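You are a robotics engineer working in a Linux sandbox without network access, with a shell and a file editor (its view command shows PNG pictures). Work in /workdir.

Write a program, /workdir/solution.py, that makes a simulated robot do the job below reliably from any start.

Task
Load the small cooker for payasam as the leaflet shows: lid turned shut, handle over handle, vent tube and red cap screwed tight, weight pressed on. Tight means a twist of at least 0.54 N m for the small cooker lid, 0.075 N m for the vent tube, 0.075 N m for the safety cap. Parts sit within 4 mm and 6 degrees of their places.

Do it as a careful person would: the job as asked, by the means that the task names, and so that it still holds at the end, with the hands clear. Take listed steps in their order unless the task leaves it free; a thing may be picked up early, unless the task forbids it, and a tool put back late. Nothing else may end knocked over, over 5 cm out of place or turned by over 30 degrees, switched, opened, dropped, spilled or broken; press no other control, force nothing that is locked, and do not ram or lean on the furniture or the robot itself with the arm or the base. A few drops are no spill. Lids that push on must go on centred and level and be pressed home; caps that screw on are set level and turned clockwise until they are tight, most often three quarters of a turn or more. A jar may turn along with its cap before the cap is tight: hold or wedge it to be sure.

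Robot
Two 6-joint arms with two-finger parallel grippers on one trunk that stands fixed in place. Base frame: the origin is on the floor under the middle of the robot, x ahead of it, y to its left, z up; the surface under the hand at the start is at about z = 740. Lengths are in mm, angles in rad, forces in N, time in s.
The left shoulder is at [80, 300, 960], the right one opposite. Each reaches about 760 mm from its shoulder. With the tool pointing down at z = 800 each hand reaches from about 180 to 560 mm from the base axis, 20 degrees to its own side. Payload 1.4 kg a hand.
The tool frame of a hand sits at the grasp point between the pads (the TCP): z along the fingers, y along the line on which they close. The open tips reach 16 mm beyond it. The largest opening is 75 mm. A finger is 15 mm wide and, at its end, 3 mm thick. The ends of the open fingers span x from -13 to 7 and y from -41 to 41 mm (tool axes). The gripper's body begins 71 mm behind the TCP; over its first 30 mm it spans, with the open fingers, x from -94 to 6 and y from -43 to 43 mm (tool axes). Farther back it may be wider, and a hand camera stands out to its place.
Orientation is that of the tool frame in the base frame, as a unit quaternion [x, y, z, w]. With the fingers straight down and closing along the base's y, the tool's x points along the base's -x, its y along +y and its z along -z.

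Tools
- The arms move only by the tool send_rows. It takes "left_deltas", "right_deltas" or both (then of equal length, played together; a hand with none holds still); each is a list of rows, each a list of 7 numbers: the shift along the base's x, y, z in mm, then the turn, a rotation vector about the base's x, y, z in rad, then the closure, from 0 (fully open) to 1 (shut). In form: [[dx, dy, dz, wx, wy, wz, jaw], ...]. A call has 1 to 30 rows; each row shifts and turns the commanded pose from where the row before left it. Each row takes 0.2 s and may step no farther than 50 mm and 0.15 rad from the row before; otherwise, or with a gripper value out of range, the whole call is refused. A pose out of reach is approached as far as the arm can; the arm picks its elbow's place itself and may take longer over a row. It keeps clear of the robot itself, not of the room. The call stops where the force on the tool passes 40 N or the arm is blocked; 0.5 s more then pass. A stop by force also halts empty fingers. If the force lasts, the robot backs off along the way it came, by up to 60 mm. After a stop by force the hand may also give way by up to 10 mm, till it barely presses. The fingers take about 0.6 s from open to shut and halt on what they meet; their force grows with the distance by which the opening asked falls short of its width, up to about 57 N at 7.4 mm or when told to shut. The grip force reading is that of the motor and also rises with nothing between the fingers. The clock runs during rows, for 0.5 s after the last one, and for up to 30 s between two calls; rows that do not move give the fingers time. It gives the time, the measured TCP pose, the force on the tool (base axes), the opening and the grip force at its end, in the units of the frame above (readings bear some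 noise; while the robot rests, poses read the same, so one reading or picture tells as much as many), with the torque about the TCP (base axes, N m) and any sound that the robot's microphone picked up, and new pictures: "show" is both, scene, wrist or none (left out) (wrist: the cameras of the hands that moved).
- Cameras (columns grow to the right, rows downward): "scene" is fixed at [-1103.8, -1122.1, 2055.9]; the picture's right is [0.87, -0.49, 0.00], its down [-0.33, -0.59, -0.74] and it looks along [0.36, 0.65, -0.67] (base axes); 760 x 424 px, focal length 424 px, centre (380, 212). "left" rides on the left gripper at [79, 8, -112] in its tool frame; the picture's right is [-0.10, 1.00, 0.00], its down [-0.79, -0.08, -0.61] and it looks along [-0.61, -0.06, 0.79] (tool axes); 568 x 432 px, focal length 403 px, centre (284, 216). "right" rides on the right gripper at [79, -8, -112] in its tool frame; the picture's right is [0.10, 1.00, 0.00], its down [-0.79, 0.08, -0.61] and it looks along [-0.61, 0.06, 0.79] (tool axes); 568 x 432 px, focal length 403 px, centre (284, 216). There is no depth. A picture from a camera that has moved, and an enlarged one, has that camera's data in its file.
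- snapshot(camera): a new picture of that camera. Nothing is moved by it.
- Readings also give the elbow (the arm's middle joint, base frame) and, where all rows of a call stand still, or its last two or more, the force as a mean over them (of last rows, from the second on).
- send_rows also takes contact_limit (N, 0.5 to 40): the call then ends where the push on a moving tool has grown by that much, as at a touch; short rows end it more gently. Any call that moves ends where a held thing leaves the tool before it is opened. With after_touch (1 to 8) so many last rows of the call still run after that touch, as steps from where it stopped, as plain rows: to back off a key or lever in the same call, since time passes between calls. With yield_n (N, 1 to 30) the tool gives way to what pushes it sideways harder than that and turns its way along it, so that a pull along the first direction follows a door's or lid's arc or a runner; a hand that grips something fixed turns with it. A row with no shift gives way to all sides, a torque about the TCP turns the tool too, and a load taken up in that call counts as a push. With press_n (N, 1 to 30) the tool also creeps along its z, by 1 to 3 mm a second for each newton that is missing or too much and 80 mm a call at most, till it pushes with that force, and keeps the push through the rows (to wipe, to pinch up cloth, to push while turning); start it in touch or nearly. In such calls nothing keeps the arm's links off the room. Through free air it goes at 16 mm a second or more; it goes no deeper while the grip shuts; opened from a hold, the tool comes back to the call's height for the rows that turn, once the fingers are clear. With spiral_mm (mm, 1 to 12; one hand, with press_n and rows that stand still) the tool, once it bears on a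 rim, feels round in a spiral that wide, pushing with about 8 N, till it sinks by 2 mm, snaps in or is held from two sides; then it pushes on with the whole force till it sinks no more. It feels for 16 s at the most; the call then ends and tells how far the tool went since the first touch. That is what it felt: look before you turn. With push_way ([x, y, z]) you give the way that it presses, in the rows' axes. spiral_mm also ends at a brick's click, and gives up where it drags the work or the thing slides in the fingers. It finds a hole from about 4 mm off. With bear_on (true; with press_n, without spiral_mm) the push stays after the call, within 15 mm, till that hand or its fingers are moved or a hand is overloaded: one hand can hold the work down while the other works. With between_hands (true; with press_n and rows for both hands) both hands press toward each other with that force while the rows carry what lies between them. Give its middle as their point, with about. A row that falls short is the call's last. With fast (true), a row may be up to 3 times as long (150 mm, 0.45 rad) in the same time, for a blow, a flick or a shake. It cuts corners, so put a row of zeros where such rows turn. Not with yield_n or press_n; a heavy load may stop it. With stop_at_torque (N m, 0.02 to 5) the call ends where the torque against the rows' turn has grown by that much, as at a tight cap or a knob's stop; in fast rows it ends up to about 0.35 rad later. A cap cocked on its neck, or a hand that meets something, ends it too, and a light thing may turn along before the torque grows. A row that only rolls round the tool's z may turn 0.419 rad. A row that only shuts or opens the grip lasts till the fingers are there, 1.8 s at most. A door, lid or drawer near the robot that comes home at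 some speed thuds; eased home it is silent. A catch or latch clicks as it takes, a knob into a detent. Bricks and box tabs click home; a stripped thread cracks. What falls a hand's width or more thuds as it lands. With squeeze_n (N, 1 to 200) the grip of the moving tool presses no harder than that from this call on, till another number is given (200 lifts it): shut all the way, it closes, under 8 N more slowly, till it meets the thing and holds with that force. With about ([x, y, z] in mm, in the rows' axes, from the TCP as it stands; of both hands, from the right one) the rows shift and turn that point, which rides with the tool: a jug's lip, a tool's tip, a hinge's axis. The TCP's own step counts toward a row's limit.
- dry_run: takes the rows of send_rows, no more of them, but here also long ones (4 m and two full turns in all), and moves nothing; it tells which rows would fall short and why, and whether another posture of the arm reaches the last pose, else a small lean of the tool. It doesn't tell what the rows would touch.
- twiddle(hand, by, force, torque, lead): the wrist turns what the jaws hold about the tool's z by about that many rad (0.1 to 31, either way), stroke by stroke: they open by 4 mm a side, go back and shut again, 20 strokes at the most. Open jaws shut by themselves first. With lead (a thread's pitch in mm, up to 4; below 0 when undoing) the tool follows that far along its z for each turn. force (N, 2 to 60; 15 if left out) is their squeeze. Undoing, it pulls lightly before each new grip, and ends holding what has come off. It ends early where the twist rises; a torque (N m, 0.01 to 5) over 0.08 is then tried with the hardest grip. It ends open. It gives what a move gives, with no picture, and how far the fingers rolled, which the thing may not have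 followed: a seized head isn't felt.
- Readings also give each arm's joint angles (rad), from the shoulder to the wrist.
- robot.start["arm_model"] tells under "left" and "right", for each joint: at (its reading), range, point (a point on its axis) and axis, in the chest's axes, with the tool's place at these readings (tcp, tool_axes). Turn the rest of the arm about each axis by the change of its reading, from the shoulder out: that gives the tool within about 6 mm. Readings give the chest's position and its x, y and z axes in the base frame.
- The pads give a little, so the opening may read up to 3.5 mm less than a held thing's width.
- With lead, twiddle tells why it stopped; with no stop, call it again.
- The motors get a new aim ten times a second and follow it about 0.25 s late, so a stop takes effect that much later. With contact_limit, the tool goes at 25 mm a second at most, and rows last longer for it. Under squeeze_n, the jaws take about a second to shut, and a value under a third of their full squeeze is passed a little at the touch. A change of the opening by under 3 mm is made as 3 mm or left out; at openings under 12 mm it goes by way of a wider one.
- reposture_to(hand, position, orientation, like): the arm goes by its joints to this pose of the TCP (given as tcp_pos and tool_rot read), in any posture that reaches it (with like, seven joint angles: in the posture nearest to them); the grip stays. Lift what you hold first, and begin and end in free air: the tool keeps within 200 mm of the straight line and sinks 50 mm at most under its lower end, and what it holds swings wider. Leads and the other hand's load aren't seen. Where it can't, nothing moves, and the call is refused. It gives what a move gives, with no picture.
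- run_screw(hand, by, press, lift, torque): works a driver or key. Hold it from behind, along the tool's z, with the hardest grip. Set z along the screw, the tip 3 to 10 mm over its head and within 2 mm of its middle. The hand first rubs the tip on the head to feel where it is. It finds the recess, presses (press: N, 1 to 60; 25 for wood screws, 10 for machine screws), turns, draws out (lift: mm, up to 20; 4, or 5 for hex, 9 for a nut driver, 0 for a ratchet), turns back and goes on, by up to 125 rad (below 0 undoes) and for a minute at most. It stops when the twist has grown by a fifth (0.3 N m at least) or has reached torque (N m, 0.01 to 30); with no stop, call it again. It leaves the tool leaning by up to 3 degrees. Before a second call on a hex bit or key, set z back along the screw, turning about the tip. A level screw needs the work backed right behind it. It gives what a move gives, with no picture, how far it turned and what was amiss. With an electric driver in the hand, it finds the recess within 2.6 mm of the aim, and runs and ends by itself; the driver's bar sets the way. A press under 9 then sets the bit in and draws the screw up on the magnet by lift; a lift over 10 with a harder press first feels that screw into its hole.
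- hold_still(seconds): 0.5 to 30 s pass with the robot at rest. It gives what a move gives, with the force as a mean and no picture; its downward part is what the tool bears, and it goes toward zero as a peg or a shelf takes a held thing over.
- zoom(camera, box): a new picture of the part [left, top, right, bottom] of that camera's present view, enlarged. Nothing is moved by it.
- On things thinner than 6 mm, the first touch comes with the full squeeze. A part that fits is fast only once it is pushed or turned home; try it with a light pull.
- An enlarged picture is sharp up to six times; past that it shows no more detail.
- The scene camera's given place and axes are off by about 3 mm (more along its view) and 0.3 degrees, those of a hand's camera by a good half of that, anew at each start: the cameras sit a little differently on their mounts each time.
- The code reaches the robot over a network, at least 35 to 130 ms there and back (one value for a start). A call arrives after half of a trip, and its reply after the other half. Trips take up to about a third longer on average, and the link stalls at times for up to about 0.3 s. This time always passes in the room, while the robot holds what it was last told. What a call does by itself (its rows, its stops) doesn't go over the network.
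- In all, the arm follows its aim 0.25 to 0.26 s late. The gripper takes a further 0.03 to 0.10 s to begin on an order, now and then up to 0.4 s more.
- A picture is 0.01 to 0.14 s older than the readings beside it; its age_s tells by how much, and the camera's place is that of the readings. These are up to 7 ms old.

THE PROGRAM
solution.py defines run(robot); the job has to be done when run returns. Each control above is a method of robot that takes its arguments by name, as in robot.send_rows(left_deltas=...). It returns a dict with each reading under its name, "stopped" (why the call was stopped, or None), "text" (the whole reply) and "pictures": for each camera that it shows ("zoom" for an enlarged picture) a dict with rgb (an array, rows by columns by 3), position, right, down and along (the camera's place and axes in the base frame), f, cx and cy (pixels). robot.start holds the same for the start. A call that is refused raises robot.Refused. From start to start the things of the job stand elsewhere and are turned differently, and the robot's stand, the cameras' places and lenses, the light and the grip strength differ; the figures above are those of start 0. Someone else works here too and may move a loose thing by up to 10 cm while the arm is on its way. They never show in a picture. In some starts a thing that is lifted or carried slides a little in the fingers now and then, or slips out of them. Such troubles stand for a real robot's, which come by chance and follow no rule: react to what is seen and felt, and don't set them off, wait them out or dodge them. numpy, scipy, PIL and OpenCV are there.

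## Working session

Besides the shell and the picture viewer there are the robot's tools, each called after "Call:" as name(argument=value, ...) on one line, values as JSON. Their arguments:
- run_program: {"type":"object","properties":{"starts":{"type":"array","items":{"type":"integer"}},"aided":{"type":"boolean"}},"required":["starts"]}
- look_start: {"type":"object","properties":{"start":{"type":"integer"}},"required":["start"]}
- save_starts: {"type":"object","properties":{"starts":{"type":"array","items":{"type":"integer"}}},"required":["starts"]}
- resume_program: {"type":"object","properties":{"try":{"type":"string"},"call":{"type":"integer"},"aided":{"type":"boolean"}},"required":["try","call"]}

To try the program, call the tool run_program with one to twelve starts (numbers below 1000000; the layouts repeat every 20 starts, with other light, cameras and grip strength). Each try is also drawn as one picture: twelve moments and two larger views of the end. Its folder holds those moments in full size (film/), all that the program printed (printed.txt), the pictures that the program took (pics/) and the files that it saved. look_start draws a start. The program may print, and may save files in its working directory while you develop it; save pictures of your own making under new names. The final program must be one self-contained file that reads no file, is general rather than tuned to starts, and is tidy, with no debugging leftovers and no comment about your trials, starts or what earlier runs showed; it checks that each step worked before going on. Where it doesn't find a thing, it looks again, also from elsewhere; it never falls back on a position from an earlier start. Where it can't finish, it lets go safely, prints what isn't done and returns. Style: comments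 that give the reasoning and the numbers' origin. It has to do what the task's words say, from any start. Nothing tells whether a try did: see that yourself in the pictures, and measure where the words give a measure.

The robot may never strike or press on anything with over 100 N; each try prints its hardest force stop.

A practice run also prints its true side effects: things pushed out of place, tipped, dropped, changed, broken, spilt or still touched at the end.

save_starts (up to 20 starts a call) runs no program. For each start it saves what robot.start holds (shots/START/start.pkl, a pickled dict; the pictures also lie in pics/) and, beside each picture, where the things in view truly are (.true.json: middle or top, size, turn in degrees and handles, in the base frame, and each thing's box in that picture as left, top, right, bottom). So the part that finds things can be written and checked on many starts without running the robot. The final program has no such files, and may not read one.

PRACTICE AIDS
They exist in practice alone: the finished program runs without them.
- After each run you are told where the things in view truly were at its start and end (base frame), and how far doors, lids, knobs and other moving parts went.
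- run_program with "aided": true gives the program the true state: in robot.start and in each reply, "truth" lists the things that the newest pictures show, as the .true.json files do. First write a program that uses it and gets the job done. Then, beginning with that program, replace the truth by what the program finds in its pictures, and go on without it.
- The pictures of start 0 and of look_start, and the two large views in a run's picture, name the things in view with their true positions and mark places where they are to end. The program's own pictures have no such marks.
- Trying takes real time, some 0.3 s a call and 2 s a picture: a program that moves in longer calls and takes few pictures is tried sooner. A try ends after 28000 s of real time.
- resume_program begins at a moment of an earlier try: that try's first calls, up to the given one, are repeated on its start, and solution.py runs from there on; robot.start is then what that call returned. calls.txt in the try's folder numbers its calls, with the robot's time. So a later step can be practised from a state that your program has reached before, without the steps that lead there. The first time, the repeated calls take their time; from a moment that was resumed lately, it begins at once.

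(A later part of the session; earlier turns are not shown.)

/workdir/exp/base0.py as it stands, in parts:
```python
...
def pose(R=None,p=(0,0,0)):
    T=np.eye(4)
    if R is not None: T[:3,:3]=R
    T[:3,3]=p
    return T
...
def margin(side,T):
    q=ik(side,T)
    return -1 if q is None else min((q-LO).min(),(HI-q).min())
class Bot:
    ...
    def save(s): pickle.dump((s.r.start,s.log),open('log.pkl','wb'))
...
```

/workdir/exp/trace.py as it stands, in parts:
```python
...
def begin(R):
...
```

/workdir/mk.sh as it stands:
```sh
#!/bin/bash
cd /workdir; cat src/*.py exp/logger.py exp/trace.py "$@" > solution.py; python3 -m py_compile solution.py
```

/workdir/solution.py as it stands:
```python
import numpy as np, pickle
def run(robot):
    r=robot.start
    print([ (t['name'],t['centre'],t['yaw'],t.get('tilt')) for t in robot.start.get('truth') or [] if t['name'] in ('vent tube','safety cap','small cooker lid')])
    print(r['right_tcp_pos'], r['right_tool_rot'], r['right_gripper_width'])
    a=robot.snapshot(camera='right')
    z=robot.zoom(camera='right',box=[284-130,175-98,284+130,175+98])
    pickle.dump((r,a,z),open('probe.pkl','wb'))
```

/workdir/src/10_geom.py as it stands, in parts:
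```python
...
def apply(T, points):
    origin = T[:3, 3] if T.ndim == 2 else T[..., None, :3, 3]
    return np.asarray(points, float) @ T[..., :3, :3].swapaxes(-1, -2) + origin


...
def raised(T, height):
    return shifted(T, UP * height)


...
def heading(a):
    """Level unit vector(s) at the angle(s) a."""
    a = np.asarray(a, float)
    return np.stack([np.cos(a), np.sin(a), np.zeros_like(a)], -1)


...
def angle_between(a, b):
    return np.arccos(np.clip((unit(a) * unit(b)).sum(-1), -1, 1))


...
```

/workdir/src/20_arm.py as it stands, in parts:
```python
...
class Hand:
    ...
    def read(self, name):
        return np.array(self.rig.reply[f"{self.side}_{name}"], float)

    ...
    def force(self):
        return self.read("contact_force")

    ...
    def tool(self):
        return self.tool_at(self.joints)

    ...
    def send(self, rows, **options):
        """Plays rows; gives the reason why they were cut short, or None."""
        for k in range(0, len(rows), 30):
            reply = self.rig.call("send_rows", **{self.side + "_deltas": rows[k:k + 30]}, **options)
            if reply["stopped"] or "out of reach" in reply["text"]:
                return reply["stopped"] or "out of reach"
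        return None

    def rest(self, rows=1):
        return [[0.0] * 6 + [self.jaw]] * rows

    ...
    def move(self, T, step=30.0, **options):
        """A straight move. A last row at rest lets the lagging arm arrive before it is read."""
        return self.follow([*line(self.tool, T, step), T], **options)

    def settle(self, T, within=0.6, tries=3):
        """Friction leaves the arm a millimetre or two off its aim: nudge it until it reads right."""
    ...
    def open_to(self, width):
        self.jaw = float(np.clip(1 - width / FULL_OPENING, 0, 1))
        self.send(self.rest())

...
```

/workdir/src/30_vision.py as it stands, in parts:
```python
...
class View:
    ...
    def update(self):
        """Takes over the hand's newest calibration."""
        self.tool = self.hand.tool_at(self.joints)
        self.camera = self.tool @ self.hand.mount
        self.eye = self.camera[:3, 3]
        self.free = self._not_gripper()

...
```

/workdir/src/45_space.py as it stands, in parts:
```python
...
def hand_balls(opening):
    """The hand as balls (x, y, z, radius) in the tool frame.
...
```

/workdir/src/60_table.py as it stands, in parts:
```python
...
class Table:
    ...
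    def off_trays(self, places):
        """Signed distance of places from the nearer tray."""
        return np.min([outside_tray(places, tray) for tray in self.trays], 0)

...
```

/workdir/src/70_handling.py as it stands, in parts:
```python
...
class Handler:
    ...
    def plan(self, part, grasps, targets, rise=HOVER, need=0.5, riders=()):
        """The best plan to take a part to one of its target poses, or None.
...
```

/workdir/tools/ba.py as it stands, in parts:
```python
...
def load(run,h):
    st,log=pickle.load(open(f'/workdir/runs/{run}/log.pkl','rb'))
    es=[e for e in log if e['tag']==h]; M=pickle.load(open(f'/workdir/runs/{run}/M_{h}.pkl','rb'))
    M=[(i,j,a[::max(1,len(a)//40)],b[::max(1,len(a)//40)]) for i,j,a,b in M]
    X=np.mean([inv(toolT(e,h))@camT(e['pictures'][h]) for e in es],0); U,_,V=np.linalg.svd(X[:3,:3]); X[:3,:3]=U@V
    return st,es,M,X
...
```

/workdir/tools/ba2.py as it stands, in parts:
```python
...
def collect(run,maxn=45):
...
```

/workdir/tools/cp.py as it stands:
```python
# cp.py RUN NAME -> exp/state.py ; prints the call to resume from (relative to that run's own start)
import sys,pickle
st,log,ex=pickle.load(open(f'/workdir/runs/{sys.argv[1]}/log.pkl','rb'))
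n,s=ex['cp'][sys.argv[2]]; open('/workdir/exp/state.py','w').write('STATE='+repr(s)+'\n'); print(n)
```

Call:
resume_program(try="077_start233", call=649, aided=true)

```text
start 233: the program ran to its end; ended at 1392 s after 2 calls; force stops 0; side effects: none; picture: runs/080_start233/film.png
truly, at the start (base frame, mm): small cooker middle [411.0, -81.0, 801.0], turned 177.0 degrees; cooker grid middle [461.0, 107.0, 753.0], turned 85.0 degrees; dal pan middle [310.0, -265.0, 762.0], turned 90.0 degrees; jaggery pan middle [460.0, -265.0, 762.0], turned 90.0 degrees; pan cover middle [302.0, 120.0, 757.0], turned 85.0 degrees; rubber gasket middle [400.0, -507.0, 749.0], turned 96.0 degrees; small cooker lid middle [398.0, 310.0, 769.0], turned -95.0 degrees; vent tube middle [508.0, -378.0, 754.0], turned 140.0 degrees; safety cap middle [304.0, -385.0, 751.0], turned 111.0 degrees; whistle weight middle [214.0, -351.0, 752.0], turned 118.0 degrees; green tray middle [393.0, 253.0, 746.0], turned -95.0 degrees; green tray middle [385.0, -405.0, 746.0], turned -90.0 degrees
truly, at the end (base frame, mm): small cooker middle [313.0, -37.0, 801.0], turned 128.0 degrees; cooker grid middle [338.0, -70.0, 753.0], turned 8.0 degrees; jaggery pan middle [339.0, -70.0, 805.0], turned 25.0 degrees; pan cover middle [339.0, -69.0, 829.0], turned -69.0 degrees; small cooker lid middle [311.0, -33.0, 877.0], turned 126.0 degrees; vent tube middle [340.0, -71.0, 909.0], turned 20.0 degrees; safety cap middle [370.0, -113.0, 901.0], turned -28.0 degrees; whistle weight middle [214.0, -351.0, 752.0], turned 118.0 degrees; green tray middle [393.0, 253.0, 746.0], turned -95.0 degrees; green tray middle [385.0, -405.0, 746.0], turned -90.0 degrees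; cooker leaflet middle [707.0, 4.0, 873.0], turned -88.0 degrees
[('small cooker lid', [311.0, -33.0, 877.0], 126.0, 0), ('vent tube', [340.0, -71.0, 909.0], 20.0, 0), ('safety cap', [370.0, -113.0, 901.0], -28.0, 0)]
[367.5, -103.6, 918.1] [0.97, -0.242, 0.005, -0.031] 37.5
```

```bash
cd /workdir && cat src/*.py > solution.py; ls runs/080_start233/pics; python3 -c "
from PIL import Image; import glob
f=sorted(glob.glob('runs/080_start233/pics/*.png')); im=[Image.open(x).convert('RGB') for x in f]
W=sum(i.width for i in im); H=max(i.height for i in im); o=Image.new('RGB',(W,H)); x=0
for i in im: o.paste(i,(x,0)); x+=i.width
o.save('pics/a.png')"; sed -n 1,141p src/30_vision.py
```

```text
707_right.json
707_right.png
708_right.json
708_right.png
709_zoom.json
709_zoom.png


# ---------------------------------------------------------------- pictures

# A finger's outline as the hand camera sees it, in the tool frame with y counted from the pad:
# up the front edge on the outside, and up the back edge on the inside.
FINGER_FRONT = np.array([[7, 3.1, 10], [7, 4.2, 3.7], [7, 6, -4.9], [7, 8.4, -16], [7, 13, -25], [7, 16, -34],
                         [7, 19, -40], [7, 21.5, -48], [7, 23, -53], [7, 23, -71]], float)
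FINGER_BACK = np.array([[3, 0, 16.4], [-7, 0, 14], [-12.7, 0, 8.6], [-19, 0, 0], [-25, 0, -13], [-33, 0, -26],
                        [-45, 0, -42], [-60, 0, -60]], float)
RACK_ROW = 332  # the gripper's body fills the picture below this row


def sample(image, uv):
    """Bilinear lookup at points (..., 2); zero outside the image."""
    flat = np.asarray(uv, np.float32).reshape(-1, 2)
    padded = np.zeros(((len(flat) // 1024 + 1) * 1024, 2), np.float32)
    padded[:len(flat)] = flat
    out = cv2.remap(image, padded.reshape(-1, 1024, 2), None, cv2.INTER_LINEAR)
    return out.reshape((-1,) + image.shape[2:])[:len(flat)].reshape(np.shape(uv)[:-1] + image.shape[2:])


def blurred(image, sigma):
    return cv2.GaussianBlur(image, (0, 0), sigma)


class View:
    """A hand camera's picture with the joint angles at which it was taken.

    The maps made from it take many times its memory, so only the latest ones are kept.
    """

    def __init__(self, hand, picture):
        self.hand, self.joints, self.opening = hand, hand.joints, hand.width
        self.pixels, self.whole = picture["rgb"], hand.whole
        self.f, self.centre = picture["f"], np.array([picture["cx"], picture["cy"]]) - 0.5
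        self.update()

    @property
    def rgb(self):
        return self.pixels.astype(np.float32)

    def update(self):
        """Takes over the hand's newest calibration."""
        self.tool = self.hand.tool_at(self.joints)
        self.camera = self.tool @ self.hand.mount
        self.eye = self.camera[:3, 3]
        self.free = self._not_gripper()

    def _not_gripper(self):
        free = np.ones(self.pixels.shape[:2], np.uint8)
        scale = self.f / self.whole["f"]
        free[max(0, int(self.centre[1] + (RACK_ROW - self.whole["cy"]) * scale)):] = 0
        for s in (1, -1):
            outline = np.vstack([FINGER_FRONT[::-1], FINGER_BACK, [[7, 0, -71]]]) + [0, self.opening / 2, 0]
            polygon = np.round(self.project(apply(self.tool, outline * [1, s, 1]))).astype(np.int32)
            cv2.fillPoly(free, [polygon], 0)
            cv2.polylines(free, [polygon], True, 0, int(10 * scale))
        free[[0, 1, -2, -1]], free[:, [0, 1, -2, -1]] = 0, 0
        return free.astype(np.float32)

    def project(self, points):
        local = (points - self.eye) @ self.camera[:3, :3]
        return self.f * local[..., :2] / np.maximum(local[..., 2:], 1.0) + self.centre

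    def local_rays(self, uv):
        return np.concatenate([(uv - self.centre) / self.f, np.ones(np.shape(uv)[:-1] + (1,))], -1)

    def pixels_per_mm(self, point):
        return self.f / max((point - self.eye) @ self.camera[:3, 2], 1.0)

    def sees(self, points):
        return sample(self.free, self.project(points)) > 0.99

    def greenness(self, sigma=0.8):
        """(G - R) / (G + R): about 0.2 on the trays, -0.16 on the wood and 0 on steel and rubber."""
        c = blurred(self.rgb, sigma)
        return (c[..., 1] - c[..., 0]) / (c[..., 1] + c[..., 0] + 8)

    @lru_cache(1)
    def slopes(self):
        """How each colour changes along the rows and along the columns. The square root evens out edges in light and shade."""
        root = np.sqrt(blurred(self.rgb, 0.7) + 4)
        return cv2.Scharr(root, -1, 1, 0) / 32, cv2.Scharr(root, -1, 0, 1) / 32

    @lru_cache(10)
    def edge_map(self, sigma):
        """Edge strength (0 to 1) times the cosine and sine of twice the edge's angle, blurred if sigma is over half a pixel."""
        if sigma > 0.5:
            return blurred(self.edge_map(0.5), sigma)
        gx, gy = self.slopes()
        xx, yy, xy = (gx * gx).sum(2), (gy * gy).sum(2), (gx * gy).sum(2)
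        return np.dstack([xx - yy, 2 * xy]) * (self.free / (xx + yy + 0.6))[..., None]

    @lru_cache(2)
    def edges_by_way(self, size):
        """For each of twelve directions, the strength of the best edge that runs about that way in a disc of size pixels."""
        edges, disc = self.edge_map(0.5), cv2.getStructuringElement(cv2.MORPH_ELLIPSE, (size, size))
        strength = norm(edges)
        ways = heading(np.arange(12) * np.pi / 6)[:, :2]
        return np.array([cv2.dilate(strength * (edges @ way > 0.85 * strength), disc) for way in ways])

    def agreement(self, points, tangents, blur_mm):
        """How well the picture's edges lie along the given ones, point by point."""
        uv = self.project(points)
        t = unit(self.project(points + tangents) - uv)
        sigma = max(blur_mm * self.pixels_per_mm(points.reshape(-1, 3).mean(0)), 0.5)
        found = sample(self.edge_map(2.0 ** round(np.log2(sigma))), uv)
        return found[..., 0] * (t[..., 1] ** 2 - t[..., 0] ** 2) - found[..., 1] * 2 * t[..., 0] * t[..., 1]

    def closeness(self, points, tangents, reach_mm):
        """Point by point the strength of the best edge within reach that runs about the given way.

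        Unlike agreement, this makes no more of a bundle of streaks than of one outline.
        """
        size = 2 * int(reach_mm * self.pixels_per_mm(points.reshape(-1, 3).mean(0))) + 1
        uv = self.project(points)
        twice = 2 * bearing(self.project(points + tangents) - uv) + np.pi
        u, v = np.moveaxis(np.clip(np.round(uv), 0, np.array(self.free.shape[::-1]) - 1).astype(int), -1, 0)
        return self.edges_by_way(size)[np.round(twice / (np.pi / 6)).astype(int) % 12, v, u]

    def nearest_edges(self, points, tangents, window):
        """For each point the edge found across it within window pixels: its place, normal and whether there is one."""
        uv = self.project(points)
        t = unit(self.project(points + tangents) - uv)
        normal = np.stack([t[:, 1], -t[:, 0]], 1)
        steps = np.arange(-window - 0.5, window + 0.75, 0.5)
        across = uv[:, None] + normal[:, None] * steps[:, None]
        gx, gy = (sample(slope, across) for slope in self.slopes())
        g = cv2.GaussianBlur(norm(gx * normal[:, None, :1] + gy * normal[:, None, 1:]), (3, 1), 0)
        peak = (g[:, 1:-1] > g[:, 2:]) & (g[:, 1:-1] >= g[:, :-2]) & (g[:, 1:-1] > 0.3)
        merit = peak * np.sqrt(g[:, 1:-1]) * np.exp(-(steps[1:-1] / window) ** 2)
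        k, rows = merit.argmax(1) + 1, np.arange(len(uv))
        a, b, c = g[rows, k - 1], g[rows, k], g[rows, k + 1]
        offset = steps[k] + 0.25 * (a - c) / np.minimum(a - 2 * b + c, -1e-6)
        return uv + normal * offset[:, None], normal, merit.max(1) > 0


# ---------------------------------------------------------------- fitting shapes to edges
# A shape is a function of the eye's place in the thing's own frame. It gives the points and
# tangents of the edges seen from there, as an array (n, 2, 3).
```

View /workdir/pics/a.png

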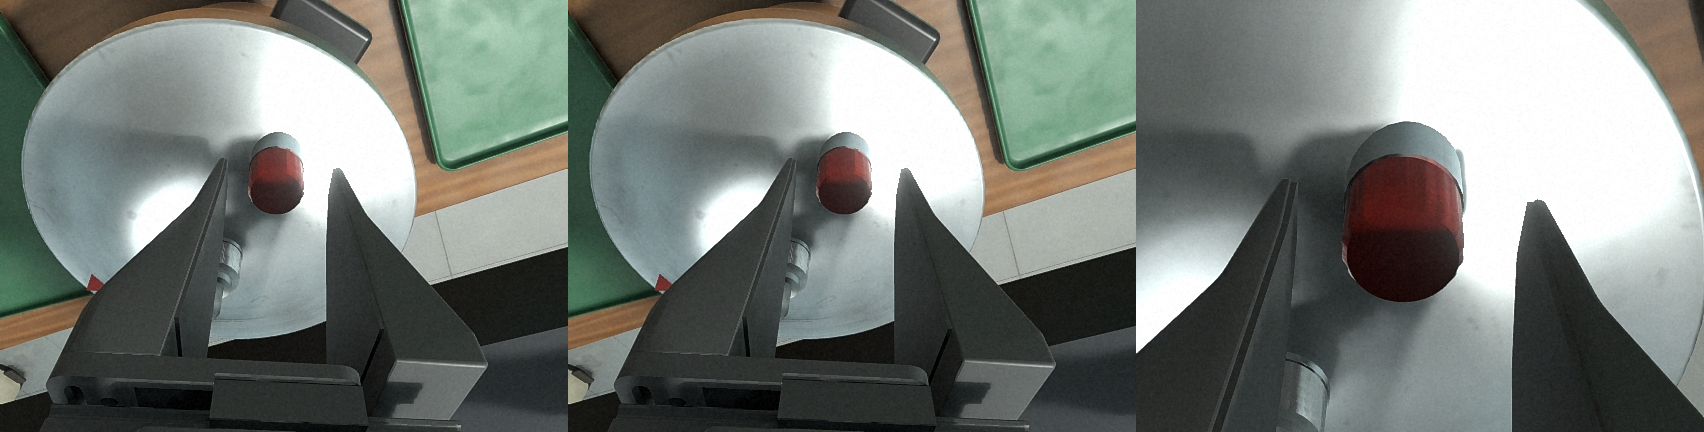

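```bash
cd /workdir && cat > /tmp/a.py <<'EOF'
import pickle, numpy as np, cv2
r,a,z=pickle.load(open('runs/080_start233/probe.pkl','rb'))
im=z['pictures']['zoom']['rgb'].astype(np.float32); c=cv2.GaussianBlur(im,(0,0),.8)
g=(c[...,1]-c[...,0])/(c[...,1]+c[...,0]+8)
np.set_printoptions(precision=2,suppress=True,linewidth=200)
print(g[140:310:12,205:335:12])
print(c[200,268],c[265,268])
print(r['pictures'].keys(), {k:v for k,v in r['pictures']['right'].items() if k!='rgb'})
EOF
python3 /tmp/a.py; sed -n 141,251p src/30_vision.py; grep -n "greenness\|is_red" src/*.py
```

```text
[[ 0.05  0.04  0.04  0.05  0.06  0.07  0.06  0.06  0.06  0.   -0.  ]
 [ 0.04  0.05  0.05  0.05  0.04  0.04  0.05  0.07  0.06  0.06  0.03]
 [ 0.05  0.03  0.01 -0.33 -0.34 -0.33 -0.3  -0.28 -0.16  0.06  0.04]
 [ 0.05  0.01 -0.3  -0.36 -0.4  -0.36 -0.34 -0.31 -0.27 -0.15  0.04]
 [ 0.06 -0.21 -0.43 -0.42 -0.43 -0.43 -0.38 -0.34 -0.3  -0.2   0.03]
 [ 0.05 -0.32 -0.47 -0.46 -0.49 -0.46 -0.39 -0.36 -0.32 -0.24 -0.01]
 [ 0.04 -0.43 -0.5  -0.48 -0.46 -0.44 -0.42 -0.37 -0.31 -0.26 -0.04]
 [ 0.03 -0.48 -0.54 -0.47 -0.47 -0.44 -0.42 -0.35 -0.3  -0.3  -0.06]
 [-0.04 -0.5  -0.46 -0.37 -0.34 -0.29 -0.24 -0.16 -0.1  -0.05 -0.08]
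 [ 0.01 -0.47 -0.42 -0.37 -0.34 -0.3  -0.28 -0.21 -0.11 -0.08 -0.06]
 [ 0.04 -0.49 -0.43 -0.45 -0.41 -0.29 -0.27 -0.21 -0.16 -0.1  -0.04]
 [ 0.04 -0.51 -0.49 -0.48 -0.37 -0.35 -0.33 -0.27 -0.2  -0.12  0.02]
 [ 0.05  0.06 -0.54 -0.48 -0.39 -0.36 -0.35 -0.28 -0.23  0.02  0.02]
 [ 0.05  0.07  0.05 -0.15 -0.41 -0.42 -0.4  -0.27  0.03  0.03  0.02]
 [ 0.06  0.07  0.06  0.04  0.05  0.05  0.07  0.04  0.03  0.02  0.02]]
[79.19 29.27 26.74] [36.75 19.05 17.98]
dict_keys(['right']) {'position': array([ 439.2, -140.9, 1029.9]), 'right': array([-0.38, -0.92, -0.06]), 'down': array([-0.75,  0.27,  0.61]), 'along': array([-0.55,  0.28, -0.79]), 'f': 402.7, 'cx': 284.0, 'cy': 216.0, 'age_s': 0.051}
# tangents of the edges seen from there, as an array (n, 2, 3).

def ring(radius, z=0.0, spacing=5.0, centre=(0, 0)):
    a = np.linspace(0, 2 * np.pi, max(24, int(2 * np.pi * radius / spacing)), endpoint=False)
    return np.stack([radius * heading(a) + [*centre, z], heading(a + np.pi / 2)], 1)


def segment(a, b, spacing=4.0):
    a, b = np.array(a, float), np.array(b, float)
    n = max(2, int(norm(b - a) / spacing))
    return np.stack([a + (b - a) * ((np.arange(n) + 0.5) / n)[:, None], np.tile(unit(b - a), (n, 1))], 1)


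def polyline(points, spacing=4.0):
    return np.concatenate([segment(a, b, spacing) for a, b in zip(points[:-1], points[1:])])


def seen_edges(shape, view, T, hidden):
    edges = shape(apply(inv(T), view.eye))
    points, tangents = apply(T, edges[:, 0]), edges[:, 1] @ T[:3, :3].T
    keep = view.sees(points)
    if hidden is not None:
        keep &= ~hidden(view, points)
    return points[keep], tangents[keep]


class Fit:
    """A fitted pose, with the points of the shape that are in view and which of them lie on edges."""

    def __init__(self, T, points, hits):
        self.T, self.place, self.points, self.hits = T, T[:3, 3], points, hits
        self.count = int(hits.sum())
        self.support = self.count / (len(hits) + 3)


class Search:
    """Seeks the pose near a guess at which a shape's edges lie on those in the views.

    shifts (mm) and turns (degrees, about the point about) tell how far off the guess may be along
    the base's axes. grain is the size of the finest detail in mm. A pose is given as six numbers x.
    """

    def __init__(self, shape, views, guess, shifts, turns=(0, 0, 0), about=None, hidden=None, grain=0.5):
        self.shape, self.views, self.guess, self.hidden, self.grain = shape, views, guess, hidden, grain
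        self.about = guess[:3, 3] if about is None else about
        self.spread = np.maximum(np.concatenate([shifts, np.array(turns) * DEG]), 1e-6)
        self.random = np.random.default_rng(0)

    def placed(self, x):
        return shifted(turned(self.guess, x[3:], self.about), x[:3])

    def edges(self, x):
        seen = [(view, *seen_edges(self.shape, view, self.placed(x), self.hidden)) for view in self.views]
        return [entry for entry in seen if len(entry[1])]

    def ranked(self, x, scatter, count, smear):
        """Random poses round x, best first, and the blur at which they were told apart."""
        trials = x + self.random.standard_normal((count, 6)) @ scatter.T
        turn = (Rotation.from_rotvec(trials[:, 3:]).as_matrix() @ rot(x[3:]).T).transpose(0, 2, 1)
        score, blur, edges = -0.002 * ((trials / self.spread) ** 2).sum(1), self.grain, self.edges(x)
        total = sum(len(points) for _, points, _ in edges)
        stride = total // 180 + 1
        for view, points, tangents in edges:
            moved = (points[::stride] - self.about - x[:3]) @ turn + self.about + trials[:, None, :3]
            blur = max(self.grain, smear * np.sqrt(((moved - points[::stride]) ** 2).sum(2).mean()))
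            score += view.agreement(moved, tangents[::stride] @ turn, blur).sum(1) * stride / total * (blur / self.grain) ** 0.5
        return trials[np.argsort(-score)], blur

    def narrow(self, x, scatter, rounds):
        """A random search that draws closer round its best finds round by round."""
        for _ in range(rounds):
            best, blur = self.ranked(x, scatter, 400, 0.25)
            x = best[:8].mean(0)
            scatter = np.linalg.cholesky(np.cov(best[:25].T) * 1.2 + np.diag((0.02 * self.spread) ** 2))
            if blur <= self.grain:
                break
        return x

    def polish(self, x):
        """Least squares on the nearest edges."""
        for window in (2.0, 1.5, 1.2, 1.2):
            normal_matrix, gradient = np.diag(self.spread ** -2.0), -x / self.spread ** 2
            tried, misses = np.zeros((0, 3)), np.zeros(0)
            for view, points, tangents in self.edges(x):
                pixel = max(1.0, 0.4 * self.grain * view.pixels_per_mm(points.mean(0)))
                edge, normal, found = view.nearest_edges(points, tangents, window * pixel)
                uv = view.project(points)
                miss = np.where(found, ((edge - uv) * normal).sum(1) / pixel, 9.0)
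                moves = [*np.eye(3), *(np.cross(axis, points - self.about - x[:3]) for axis in np.eye(3))]
                J = np.stack([((view.project(points + 1e-3 * m) - uv) * normal).sum(1) for m in moves], 1) * 1e3 / pixel
                # Neighbouring points err together, so each counts as if it were good to a whole pixel.
                weight = found / (1 + (miss / 0.5) ** 2) ** 2
                normal_matrix += J.T @ (J * weight[:, None])
                gradient += J.T @ (miss * weight)
                tried, misses = np.vstack([tried, points]), np.append(misses, miss)
            x = x + np.linalg.solve(normal_matrix, gradient)
        return Fit(self.placed(x), tried, np.abs(misses) < 0.6)

    def best(self):
        """A rim has edges side by side, and the first find may lie on the wrong one: so try round it, too."""
        first = self.narrow(np.zeros(6), np.diag(self.spread), 9)
        reach = np.minimum(self.spread, np.repeat([5 * self.grain, 2 * DEG], 3))
        trials, starts = self.ranked(first, np.diag(reach), 1500, 0.0)[0][:40], [first]
        for trial in trials:
            if len(starts) < 4 and min(norm((trial - start)[:2]) for start in starts) > 2 * self.grain:
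                starts.append(self.narrow(trial, np.diag(0.3 * reach), 2))
        return max(map(self.polish, starts), key=lambda found: found.support)


def fit(*arguments, **options):
    return Search(*arguments, **options).best()
src/30_vision.py:75:    def greenness(self, sigma=0.8):
src/40_calib.py:11:    green = view.greenness()
src/40_calib.py:47:        green = sample(view.greenness() * view.free, view.project(ground))
src/55_finding.py:67:def is_red(view, found):
src/55_finding.py:69:    return found.count > 0 and np.median(sample(view.greenness(), view.project((found.points + found.points.mean(0)) / 2))) < -0.4
src/55_finding.py:159:    return found if is_red(view, found) == (part.face == "red") else None
src/55_finding.py:186:        green = view.greenness()
src/80_steps.py:496:        if not (is_red(close, found) if part.face == "red" else borne_out(found, max(0.3, bare.support))):
```

```bash
cd /workdir && ls shots | wc -l; ls shots/$(ls shots | head -1) shots/$(ls shots | head -1)/pics; sed -n 169,240p src/55_finding.py; sed -n 150,186p src/60_table.py; du -sh runs; ls runs/*/log.pkl | wc -l; ls runs/*/log.txt | wc -l
```

```text
20
shots/0:
pics
start.pkl

shots/0/pics:
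000_left.json
000_left.png
000_left.true.json
000_right.json
000_right.png
000_right.true.json
000_scene.json
000_scene.png
000_scene.true.json

def colour_map(views, z, known):
    """For each place on the map the shares of the views that show it coloured, grey, glinting and red.

    What the known things cover in a view is left out. Places that no view shows have no shares.
    """
    votes, seen = np.zeros(MAP.shape[:2] + (4,), np.float32), np.zeros(MAP.shape[:2] + (1,), np.float32)
    for view in views:
        free = view.free.copy()
        for thing in known:
            for solid in thing.solids:
                corners = apply(thing.T, solid.corners())
                if ((corners - view.eye) @ view.camera[:3, 2]).min() > 20:
                    hull = cv2.convexHull(np.round(view.project(corners)).astype(np.int32))
                    cv2.fillPoly(free, [hull], 0)
                    cv2.polylines(free, [hull], True, 0, 7)
        # Where a tray borders on wood the colours blend to grey; such thin lines don't count.
        green = view.greenness()
        grey = cv2.morphologyEx((np.abs(green) < 0.08).astype(np.uint8), cv2.MORPH_OPEN, np.ones((3, 3))) > 0
        # Glare on the table is grey, too, but smooth; a small steel part has light next to dark.
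        light, size = blurred(view.rgb.sum(2), 0.7), int(8 * view.f / (view.eye[2] - z)) | 1
        glinting = grey & (cv2.erode(light, np.ones((size, size))) < 0.65 * cv2.dilate(light, np.ones((size, size))))
        uv, rays = view.project(MAP + UP * z), MAP + UP * z - view.eye
        weight = (sample(free, uv) * (rays[..., 2] / norm(rays)) ** 4)[..., None]  # steep views count most
        votes += weight * sample(np.dstack([~grey, grey, glinting, green < -0.4]).astype(np.float32), uv)
        seen += weight
    return np.moveaxis(votes / (seen + 0.01), -1, 0)


def largest(mask):
    """The places on the map that make up the largest patch of a mask."""
    _, labels, stats, _ = cv2.connectedComponentsWithStats(mask.astype(np.uint8))
    return MAP[labels == 1 + stats[1:, cv2.CC_STAT_AREA].argmax()] if len(stats) > 1 else np.zeros((0, 3))


def hull_of(places):
    return cv2.convexHull(places[:, :2].astype(np.float32))[:, 0].astype(float)


def inside(hull, points):
    """How far points lie inside a convex outline that runs counterclockwise."""
    along = unit(np.roll(hull, -1, 0) - hull)
    away = points[..., None, :2] - hull
    return (along[:, 0] * away[..., 1] - along[:, 1] * away[..., 0]).min(-1)


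def table_and_leaflet(views, known, trays):
    """The table top's outline, and the leaflet as an obstacle (None where none is seen)."""
    coloured, grey, _, _ = colour_map(views, TABLE, known)
    # Furniture beside the table may be coloured, too: no more than 40 mm beyond the trays' ends is trusted.
    wood = (coloured > 0.6) & (np.abs(MAP[..., 1] - trays[:, 1].mean()) < np.ptp(trays[:, 1]) / 2 + TRAY_HALF[1] + 40)
    top = hull_of(largest(cv2.morphologyEx(wood.astype(np.uint8), cv2.MORPH_OPEN, np.ones((5, 5)))))
    paper = largest(cv2.morphologyEx(((grey > 0.6) & (inside(top, MAP) > 10)).astype(np.uint8), cv2.MORPH_OPEN, np.ones((9, 9))))
    if len(paper) * CELL ** 2 < 5000:
        return top, None
    # Its foot is the longest side that faces the robot; it leans back from there by 36 degrees.
    hull = cv2.approxPolyDP(hull_of(paper).astype(np.float32), 4, True)[:, 0].astype(float)
    sides = np.roll(hull, -1, 0) - hull
    k = sides[:, 1].argmin()
    T = pose(Rz(bearing(sides[k]) + np.pi / 2), [*hull[k], TABLE])
    across = apply(inv(T), paper)[:, 1]
    return top, Thing("leaflet", [Box((0, 60), (across.min(), across.max()), (0, 330))], T @ pose(Ry(36 * DEG)))


def specks(red, views, known, top, leaflet):
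    """Places within reach where a small red or else steel part may be, the likeliest first."""
    share = colour_map(views, TRAY_FLOOR + 8, known)[3 if red else 2]
    share *= (inside(top, MAP) > 10) & (np.minimum(*(norm((MAP - point)[..., :2]) for point in SHOULDER.values())) < 760)
    if leaflet:
        share *= distance([Box((-10, 400), (leaflet.solids[0].low[1] - 10, leaflet.solids[0].high[1] + 10), (-9, 9))],
                          pose(Rz(leaflet.yaw), leaflet.place), MAP + UP * TABLE) > 0
    return [place + UP * (TRAY_FLOOR + 8) for place, score in peaks(blurred(share, 3), 8, 40) if score > 0.08]
            found = next(filter(None, fits), None)
            part.T = found.T if found else part.T
        return found is not None

    def spot_small(self, views):
        """Takes a close look at each speck in the views until no small part is missing."""
        for red in (False, True):
            for place in specks(red, views, [part for part in self.parts if part.T is not None], self.top, self.leaflet):
                missing = [part for part in self.parts if part.small and part.T is None and (part.face == "red") == red]
                if missing and all(norm((part.middle - place)[:2]) > 25 for part in self.parts if part.T is not None):
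                    self.identify(missing, place)

    def look_round(self):
        """Finds the cooker and all loose parts anew, since any of them may have been moved."""
        views = self.overview()
        self.spot_large(self.outermost(self.cooker), views)
        for part in self.parts[1:]:
            if part.small and part not in self.loaded:
                part.T = None
            elif part not in self.loaded:
                self.spot_large(part, views)
        self.spot_small(views)

    def identify(self, candidates, place):
        """Looks closely at a place and notes which of the small parts is there, if any."""
        view = self.look_at(place, 190)
        if view is None:
            return False
        view = view.hand.zoom(place, 42)
        fits = {part: find_small(part, view, place, self.floor(place)) for part in candidates}
        part = max(fits, key=lambda part: fits[part].support if fits[part] else 0)
        if fits[part]:
            part.T = resting(part, fits[part].T, view.eye, self.floor(fits[part].place))
        else:
            self.shun()
        return fits[part] is not None

1.8G	runs
47
151
```

```bash
cd /workdir && cat > /tmp/a.py <<'EOF'
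import pickle, numpy as np, cv2, glob, os, gc
np.set_printoptions(precision=2,suppress=True,linewidth=200)
for f in sorted(glob.glob('runs/*/log.pkl')):
    try: d=pickle.load(open(f,'rb'))
    except Exception as e: continue
    start,log=d[0],d[1]; low=[]; high=[]; steel=[]; T={}
    for n,kw,r in log:
        seen={t['name']:t for t in r.get('truth') or []}; T.update(seen)
        for cam,p in (r.get('pictures') or {}).items():
            if cam!='zoom': continue
            for name in ('safety cap','vent tube','whistle weight'):
                if name not in seen: continue
                c=np.array(seen[name]['centre'],float); v=c-p['position']; z=v@p['along']
                u=p['f']*(v@p['right'])/z+p['cx']; w=p['f']*(v@p['down'])/z+p['cy']; s=p['f']/z
                if not(100<u<468 and 60<w<372): continue
                im=cv2.GaussianBlur(p['rgb'].astype(np.float32),(0,0),.8); g=(im[...,1]-im[...,0])/(im[...,1]+im[...,0]+8)
                if name=='safety cap':
                    k=int(s*12/4)|1
                    m=cv2.medianBlur(((g[::4,::4]+1)*127).astype(np.uint8),max(k,3)).astype(float)/127-1
                    (high if c[2]>880 else low).append(m.min())
    wood=[]
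    for cam in('left','right'):
        if cam in start['pictures']:
            im=cv2.GaussianBlur(start['pictures'][cam]['rgb'].astype(np.float32),(0,0),2); g=((im[...,1]-im[...,0])/(im[...,1]+im[...,0]+8))[:300]
            wood.append(g[g<-0.1])
    wood=np.concatenate(wood) if wood else np.zeros(0)
    if low or high: print(f[5:-8],'wood',np.percentile(wood,[1,10,50]) if len(wood) else '', 'table',np.sort(low)[::-1][:4],'lid',np.sort(high)[::-1][:5],len(high))
    del d,log; gc.collect()
for k in range(20):
    s=pickle.load(open(f'shots/{k}/start.pkl','rb')); wood=[]
    for cam in('left','right'):
        im=cv2.GaussianBlur(s['pictures'][cam]['rgb'].astype(np.float32),(0,0),2); g=((im[...,1]-im[...,0])/(im[...,1]+im[...,0]+8))[:300]
        wood.append(g[g<-0.1])
    print(k,np.percentile(np.concatenate(wood),[5,25,50]),end='; ')
EOF
python3 /tmp/a.py
```

```text
Traceback (most recent call last):
  File "/tmp/a.py", line 7, in <module>
    for n,kw,r in log:
        ^^^^^^
ValueError: too many values to unpack (expected 3)
```

```bash
cd /workdir && sed -i "s/for n,kw,r in log:/for e in log:\n        r=e[2] if isinstance(e,tuple) and len(e)>2 and isinstance(e[2],dict) else {}/; s/start,log=d\[0\],d\[1\];/start,log=(d[0],d[1]) if isinstance(d,tuple) else ({'pictures':{}},[]);/" /tmp/a.py && python3 /tmp/a.py 2>&1 | cut -c1-900
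```

```text
025_start0 wood [-0.64 -0.51 -0.17] table [] lid [-0.65] 1
026_start20 wood [-0.22 -0.2  -0.16] table [-0.61] lid [] 0
026_start21 wood [-0.18 -0.17 -0.14] table [-0.62] lid [] 0
026_start22 wood [-0.21 -0.18 -0.14] table [-0.59] lid [] 0
026_start23 wood [-0.2  -0.14 -0.12] table [-0.61] lid [] 0
026_start24 wood [-0.23 -0.18 -0.16] table [-0.61] lid [] 0
026_start25 wood [-0.2  -0.18 -0.15] table [-0.6] lid [] 0
026_start26 wood [-0.25 -0.2  -0.17] table [-0.63] lid [] 0
026_start27 wood [-0.17 -0.15 -0.13] table [-0.62] lid [] 0
026_start28 wood [-0.19 -0.18 -0.15] table [-0.62] lid [] 0
026_start29 wood [-0.25 -0.19 -0.17] table [-0.62] lid [] 0
028_start0 wood [-0.24 -0.18 -0.17] table [-0.61] lid [] 0
028_start1 wood [-0.17 -0.16 -0.13] table [-0.64] lid [] 0
028_start2 wood [-0.23 -0.18 -0.16] table [-0.57] lid [] 0
029_start1 wood [-0.17 -0.16 -0.13] table [-0.63] lid [] 0
053_start140 wood [-0.23 -0.18 -0.16] table [-0.61] lid [] 0
053_start141 wood [-0.18 -0.16 -0.14] table [-0.64] lid [] 0
053_start142 wood [-0.25 -0.19 -0.17] table [-0.59] lid [] 0
053_start143 wood [-0.19 -0.18 -0.14] table [-0.61] lid [] 0
053_start144 wood [-0.16 -0.14 -0.12] table [-0.62] lid [] 0
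053_start145 wood [-0.18 -0.17 -0.14] table [-0.59] lid [] 0
053_start147 wood [-0.19 -0.17 -0.14] table [-0.61] lid [] 0
078_start233 wood [-0.2  -0.16 -0.13] table [-0.57 -0.57 -0.61 -0.61] lid [-0.47 -0.48 -0.49 -0.5  -0.51] 8
078_start250 wood [-0.21 -0.15 -0.14] table [-0.54 -0.57 -0.62 -0.63] lid [-0.5  -0.51 -0.53 -0.54 -0.54] 15
0 [-0.19 -0.18 -0.17]; 1 [-0.16 -0.15 -0.13]; 2 [-0.19 -0.17 -0.16]; 3 [-0.2  -0.18 -0.17]; 4 [-0.16 -0.15 -0.14]; 5 [-0.17 -0.16 -0.14]; 6 [-0.2  -0.17 -0.15]; 7 [-0.19 -0.17 -0.15]; 8 [-0.21 -0.2  -0.18]; 9 [-0.16 -0.15 -0.14]; 10 [-0.19 -0.17 -0.15]; 11 [-0.18 -0.16 -0.15]; 12 [-0.18 -0.16 -0.14]; 13 [-0.2  -0.18 -0.17]; 14 [-0.18 -0.17 -0.16]; 15 [-0.19 -0.16 -0.15]; 16 [-0.2  -0.18 -0.16]; 17 [-0.18 -0.16 -0.15]; 18 [-0.19 -0.18 -0.17]; 19 [-0.21 -0.16 -0.15]; 
```

```bash
cd /workdir && cat > /tmp/b.py <<'EOF'
import re,glob,numpy as np
rows=[]
for f in sorted(glob.glob('runs/0[4-9]*/log.txt')):
    L=[l for l in open(f) if l.startswith('#')]; plan=None; n=0
    for l in L:
        m=re.match(r'# (\d+) plan (vent tube|weight|red cap) (\w+) ([-\d.]+) pick\[(.*?)\] z\[(.*?)\] place\[(.*?)\] z\[(.*?)\] w(.*)',l)
        if m: plan=m; n=0
        elif ' plan ' in l: plan=None
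        m=re.match(r'# (\d+)  lower ([\d.]+) \[(.*)\]',l)
        if m and plan and n<2:
            p=np.fromstring(plan[5 if n==0 else 7],sep=' '); z=np.fromstring(plan[6 if n==0 else 8],sep=' ')
            t=np.degrees(np.arccos(-z[2]))
            if t>28 and p[2]<800: rows.append((n,round(t),p[2],float(m[2]),np.fromstring(m[3],sep=' ')[2],plan[2],float(plan[4]),f[5:-8],m[1]))
            n+=1
for n in (0,1):
    print('pick' if n==0 else 'place')
    R=[r for r in rows if r[0]==n]
    for lo,hi in((28,36),(36,40),(40,43),(43,46),(46,49),(49,60)):
        v=[r[3] for r in R if lo<=r[1]<hi]
        if v: print(lo,hi,len(v),np.percentile(v,[50,90,100]).round(1))
    for r in R:
        if r[3]>3: print(r)
EOF
python3 /tmp/b.py 2>&1 | grep -v Deprec | tail -70
```

```text
pick
28 36 20 [0.8 2.8 4. ]
36 40 10 [1.  1.8 2.1]
40 43 7 [2.2 3.3 3.4]
43 46 27 [1.2 7.4 8.5]
46 49 16 [1.  1.5 2.4]
49 60 7 [1.1 2.3 3.4]
(0, 40, np.float64(759.0), 3.4, np.float64(1.6), 'vent tube', 1.04, '046_start50', '669')
(0, 50, np.float64(759.0), 3.4, np.float64(0.5), 'vent tube', -0.41, '049_start54', '493')
(0, 45, np.float64(760.0), 3.7, np.float64(2.2), 'vent tube', 1.61, '050_start71', '410')
(0, 40, np.float64(759.0), 3.2, np.float64(2.8), 'vent tube', 0.87, '052_start130', '471')
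(0, 45, np.float64(766.0), 7.6, np.float64(13.5), 'weight', 2.43, '052_start137', '687')
(0, 45, np.float64(766.0), 8.4, np.float64(14.5), 'weight', 1.93, '052_start137', '709')
(0, 45, np.float64(766.0), 6.7, np.float64(10.0), 'weight', 2.39, '058_start152', '701')
(0, 45, np.float64(766.0), 8.5, np.float64(12.2), 'weight', 1.43, '058_start152', '724')
(0, 45, np.float64(766.0), 7.3, np.float64(12.5), 'weight', 0.43, '058_start152', '789')
(0, 31, np.float64(760.0), 4.0, np.float64(3.0), 'vent tube', 1.28, '074_start215', '21')
(0, 40, np.float64(759.0), 3.2, np.float64(3.2), 'vent tube', 0.89, '078_start250', '386')
place
28 36 2 [3.5 5.3 5.7]
36 40 37 [1.7 3.5 4.9]
40 43 7 [2.7 3.3 3.5]
43 46 4 [1.  1.2 1.3]
46 49 32 [ 1.   5.7 13.3]
(1, 46, np.float64(770.0), 6.6, np.float64(19.4), 'weight', 1.44, '043_start48', '733')
(1, 38, np.float64(764.0), 3.2, np.float64(4.4), 'vent tube', 1.81, '046_start50', '705')
(1, 40, np.float64(766.0), 3.5, np.float64(2.1), 'vent tube', 0.64, '046_start53', '605')
(1, 46, np.float64(770.0), 5.8, np.float64(18.8), 'weight', 1.42, '046_start68', '885')
(1, 38, np.float64(769.0), 3.2, np.float64(5.1), 'weight', 1.98, '046_start68', '1002')
(1, 31, np.float64(766.0), 5.7, np.float64(14.4), 'vent tube', 1.26, '049_start54', '526')
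(1, 47, np.float64(766.0), 13.3, np.float64(3.5), 'vent tube', 0.41, '051_start100', '397')
(1, 38, np.float64(766.0), 3.3, np.float64(3.5), 'vent tube', 1.27, '051_start113', '421')
(1, 38, np.float64(764.0), 3.8, np.float64(3.2), 'vent tube', 1.81, '051_start115', '513')
(1, 38, np.float64(769.0), 4.0, np.float64(6.2), 'weight', 2.57, '052_start123', '661')
(1, 38, np.float64(769.0), 4.9, np.float64(6.3), 'weight', 1.82, '052_start126', '688')
(1, 47, np.float64(769.0), 4.7, np.float64(8.0), 'weight', 2.11, '052_start136', '617')
(1, 46, np.float64(770.0), 6.7, np.float64(10.2), 'weight', 1.78, '052_start138', '563')
(1, 40, np.float64(766.0), 3.2, np.float64(6.3), 'vent tube', 1.67, '058_start150', '539')
(1, 38, np.float64(769.0), 3.3, np.float64(2.4), 'weight', 2.57, '058_start153', '830')
(1, 39, np.float64(767.0), 3.3, np.float64(3.2), 'vent tube', 1.14, '078_start233', '538')
(1, 38, np.float64(764.0), 4.0, np.float64(2.4), 'vent tube', 1.82, '078_start250', '421')
```

```bash
cd /workdir && for a in "052_start137 687" "052_start137 709" "058_start152 701" "058_start152 724" "058_start152 789" "043_start48 733" "046_start68 885" "052_start138 563"; do set -- $a; echo "== $a"; awk -v c=$2 '($1=="#" && $3=="plan" && $2<=c){p=$0} ($1>=c-1 && $1<=c && $1!="#"){if(p){print p; p=""}; print}' runs/$1/log.txt | sed "s/{[^}]*}//; s/  */ /g" | cut -c1-170; done; grep -n "TRAY_SOLIDS\|^TRAY\|^TABLE" src/*.py | head; tail -13 runs/079_start250/printed.txt | head -1
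```

```text
== 052_start137 687
# 675 plan weight right 2.43 pick[ 311. -454. 766.] z[-0.53 -0.47 -0.71] place[ 421. -300. 766.] z[ 0.71 0. -0.71] w25.0
686 t1496.5 send_rows right p[304.0, -458.4, 773.4] F[1.7, 0.0, 1.9] M[0.1, -0.16, -0.01] w38.9 g0.2 stopped in row 5 (right hand): the force on the tool changed by as mu
687 t1498.2 send_rows right p[303.9, -458.2, 771.9] F[1.3, -0.3, 13.5] M[0.8, -1.08, -0.02] w38.4 g0.1 
== 052_start137 709
# 697 plan weight right 1.93 pick[ 311. -453. 766.] z[-0.52 -0.48 -0.71] place[ 421. -300. 766.] z[ 0.71 0. -0.71] w25.0
708 t1536.7 send_rows right p[303.4, -458.9, 774.7] F[0.2, 0.6, -0.4] M[0.03, 0.04, -0.01] w38.9 g0.1 stopped in row 5 (right hand): the force on the tool changed by as m
709 t1538.7 send_rows right p[302.8, -459.1, 772.8] F[-0.7, 3.0, 14.5] M[0.84, -1.39, 0.2] w38.6 g0.0 
== 058_start152 701
# 688 plan weight right 2.39 pick[ 247. -282. 766.] z[-0.63 0.31 -0.71] place[ 421. -300. 766.] z[ 0.71 0. -0.71] w25.0
700 t1485.7 send_rows right p[242.4, -282.3, 775.7] F[0.6, -0.5, 0.3] M[0.01, 0.01, 0.03] w38.9 g0.0 stopped in row 4 (right hand): the force on the tool changed by as mu
701 t1487.3 send_rows right p[241.6, -282.3, 775.1] F[4.8, -2.2, 10.0] M[-0.52, -1.21, -0.06] w38.9 g0.0 
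== 058_start152 724
# 712 plan weight right 1.43 pick[ 248. -283. 766.] z[-0.64 0.31 -0.71] place[ 421. -300. 766.] z[ 0.71 0. -0.71] w25.0
723 t1527.6 send_rows right p[241.4, -282.2, 777.8] F[0.5, -0.2, 0.4] M[0.01, 0.03, -0.01] w38.9 g0.0 stopped in row 5 (right hand): the force on the tool changed by as m
724 t1529.4 send_rows right p[240.7, -282.3, 776.4] F[1.6, -3.1, 12.2] M[-0.39, -1.46, -0.23] w38.5 g0.2 
== 058_start152 789
# 777 plan weight right 0.43 pick[ 248. -282. 766.] z[-0.63 0.31 -0.71] place[ 421. -300. 766.] z[ 0.71 0. -0.71] w25.0
788 t1662.0 send_rows right p[242.2, -282.6, 776.6] F[2.8, -0.5, 1.9] M[-0.07, -0.33, -0.08] w38.9 g0.2 stopped in row 4 (right hand): the force on the tool changed by as
789 t1663.8 send_rows right p[241.5, -281.9, 775.5] F[2.4, -5.3, 12.5] M[-0.27, -1.46, -0.54] w38.5 g0.1 
== 043_start48 733
# 707 plan weight right 1.44 pick[ 312. -339. 764.] z[ 0.09 0.59 -0.8 ] place[ 429. -328. 770.] z[ 0.12 0.7 -0.7 ] w25.0
732 t1460.8 send_rows right p[420.4, -321.9, 771.3] F[-3.1, 1.7, 7.9] M[-0.93, -0.07, -0.18] w24.3 g22.5 
733 t1462.4 send_rows right p[420.5, -321.0, 771.0] F[0.6, -5.6, 19.4] M[-2.16, 0.68, 0.34] w24.3 g22.6 
== 046_start68 885
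# 865 plan weight right 1.42 pick[ 312. -337. 764.] z[ 0.09 0.6 -0.8 ] place[ 429. -318. 770.] z[ 0.12 0.7 -0.7 ] w25.0
884 t1921.7 send_rows right p[421.5, -312.4, 770.6] F[-3.8, -0.2, 11.6] M[-1.28, 0.03, -0.21] w24.2 g22.1 
885 t1923.1 send_rows right p[421.3, -312.4, 770.4] F[-4.4, -2.9, 18.8] M[-2.28, -0.13, -0.59] w24.2 g21.7 
== 052_start138 563
# 542 plan weight right 1.78 pick[ 303. -472. 769.] z[ 0.15 0.59 -0.79] place[ 421. -340. 770.] z[ 0.71 0. -0.7 ] w25.0
562 t1203.0 send_rows right p[423.5, -340.3, 770.2] F[-6.6, 0.4, 8.8] M[0.06, -0.03, 0.03] w24.1 g21.4 
563 t1204.6 send_rows right p[424.2, -341.1, 769.6] F[-4.8, 1.0, 10.2] M[0.0, 0.01, 0.02] w23.8 g21.8 
src/10_geom.py:25:TABLE = 740.0                      # given by the task
src/10_geom.py:26:TRAY_FLOOR = 744.0
src/40_calib.py:5:TRAY_HALF, TRAY_CORNER, TRAY_RIM = np.array([150.0, 210.0]), 15.0, 750.0
src/60_table.py:13:TRAY_SOLIDS = [Box((-150, 150), (-210, 210), (0, 4)),
src/60_table.py:126:        self.furniture = [Thing("tray", TRAY_SOLIDS, pose(Rz(yaw), (x, y, TABLE))) for x, y, yaw in self.trays]
[430.3, -466.7, 769.7] [0.721, 0.593, 0.292, -0.211] F [-0.8, 0.7, 8.4] w 41.0 [-0.74, 1.192, 0.0, 1.143, 1.204, 0.934, 0.894] None
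```

```bash
cd /workdir && python3 tools/cp.py 078_start250 weight; cat > exp/body.py <<'EOF'
@traced
def run(R):
    J=begin(R); h=J.rig.right; t=J.table
    h.open_to(39)
    for yaw,tilt in [(90,30),(90,36),(90,42),(90,48),(90,54),(150,42),(150,48),(-90,42),(-90,48),(0,-48),(0,-56)]:
        # positive tilt: body side down
        best=None
        for x in (330,370,410,450):
            for y in (-420,-460,-500,-540):
                Rm=Rz(yaw*DEG)@Ry(-abs(tilt)*DEG)@DOWN
                if (Rm[2,0]>0)!=(tilt>0): Rm=Rm@Rz(np.pi)
                T=pose(Rm,(x,y,770))
                back=T[:3,3]-125*heading(yaw*DEG)
                m=min(h.margin(T),h.margin(raised(T,50)))
                if t.off_trays(back[None])[0]<-50 and t.off_trays(T[None,:3,3])[0]<-30 and (best is None or m>best[0]): best=m,T
        if best is None or best[0]<0.03: print(yaw,tilt,'no reach'); continue
        T=best[1]
        t.go(h,raised(T,50)); h.settle(raised(T,45))
        h.move(raised(T,32),4,contact_limit=8)
        for k in range(30):
            h.send([[0,0,-2,0,0,0,h.jaw]]+h.rest())
            if h.force[2]>8: break
        B=hand_balls(39); P=apply(h.tool,B[:,:3]); low=P[:,2]-B[:,3]; M=h.read('ft_torque'); F=h.force
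        arm=np.array([-M[1],M[0],0])/F[2]*1000
        print(yaw,tilt,'tilt',round(angle_between(h.tool[:3,2],-UP)/DEG,1),'ylean',round(h.tool[2,1],3),'tcp',h.tool[:3,3].round(1),'tips',low[B[:,2]>0].min().round(1),'corner',apply(h.tool,[[-94,43,-71],[-94,-43,-71]])[:,2].min().round(1),'low',low.min().round(1),B[low.argmin()],'F',F,'arm',(arm@Rz(yaw*DEG)).round())
        h.move(raised(T,50),8)
EOF
./mk.sh exp/state.py exp/body.py
```

```text
729
```

Call:
resume_program(try="078_start250", call=729, aided=true)

```text
start 250: the program ran to its end; ended at 1722 s after 170 calls; force stops 0; side effects: none; picture: runs/081_start250/film.png
truly, at the start (base frame, mm): small cooker middle [403.0, -184.0, 801.0], turned 179.0 degrees; cooker grid middle [533.0, 13.0, 753.0], turned 89.0 degrees; dal pan middle [360.0, -365.0, 762.0], turned 90.0 degrees; jaggery pan middle [510.0, -365.0, 762.0], turned 90.0 degrees; pan cover middle [373.0, 17.0, 757.0], turned 89.0 degrees; rubber gasket middle [435.0, -605.0, 749.0], turned 90.0 degrees; small cooker lid middle [458.0, 212.0, 769.0], turned -91.0 degrees; vent tube middle [607.0, -310.0, 750.0], turned -49.0 degrees; safety cap middle [322.0, -577.0, 751.0], turned -7.0 degrees; whistle weight middle [361.0, -454.0, 756.0], turned 5.0 degrees; green tray middle [435.0, -505.0, 746.0], turned -90.0 degrees; green tray middle [456.0, 155.0, 746.0], turned -91.0 degrees
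truly, at the end (base frame, mm): small cooker middle [340.0, -93.0, 801.0], turned 100.0 degrees; small cooker lid middle [340.0, -88.0, 877.0], turned 99.0 degrees; safety cap middle [356.0, -186.0, 901.0], turned 90.0 degrees; whistle weight middle [348.0, -135.0, 929.0], turned -23.0 degrees; green tray middle [435.0, -505.0, 746.0], turned -90.0 degrees; green tray middle [457.0, 155.0, 746.0], turned -91.0 degrees; yellow tray middle [440.0, -915.0, 757.0], turned -90.0 degrees; cooker leaflet middle [747.0, -162.0, 873.0], turned -89.0 degrees
90 30 tilt 30.7 ylean 0.003 tcp [ 372.5 -420.4  760.2] tips 744.5 corner 773.2 low 744.5 [ -3.  -22.5  16.4   0. ] F [-0.2 -3.1  8.2] arm [-9. 21.  0.]
90 36 tilt 37.6 ylean -0.007 tcp [ 369.2 -417.6  759.3] tips 743.9 corner 757.8 low 743.9 [-8.  22.5 13.   0. ] F [-2.4 -4.8  9.5] arm [-4.  5.  0.]
90 42 tilt 42.5 ylean -0.002 tcp [ 369.5 -418.5  767.1] tips 751.7 corner 755.9 low 751.7 [-13.   22.5   9.    0. ] F [ 0.1 -0.5 10.7] arm [-100.   21.    0.]
90 48 tilt 48.3 ylean -0.001 tcp [ 370.  -419.3  777.8] tips 761.5 corner 754.9 low 755.6 [-93.   45.5 -71.    0. ] F [ 1.3 -2.6  8.8] arm [-117.   15.    0.]
90 54 tilt 55.0 ylean -0.005 tcp [ 369.6 -418.9  789.4] tips 771.5 corner 752.9 low 753.8 [-93.   45.5 -71.    0. ] F [-0.5  1.1  9.1] arm [-88.  -7.   0.]
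150 42 no reach
150 48 no reach
-90 42 tilt 42.3 ylean 0.005 tcp [ 449.5 -501.9  765.9] tips 750.4 corner 755.0 low 750.4 [-13.  -22.5   9.    0. ] F [-5.   2.  10.4] arm [-107.   17.    0.]
-90 48 tilt 48.7 ylean 0.008 tcp [ 449.3 -500.6  777.6] tips 760.9 corner 753.4 low 754.1 [-93.  -45.5 -71.    0. ] F [-1.6  1.3  9.3] arm [-109.   10.    0.]
0 -48 no reach
0 -56 no reach
```

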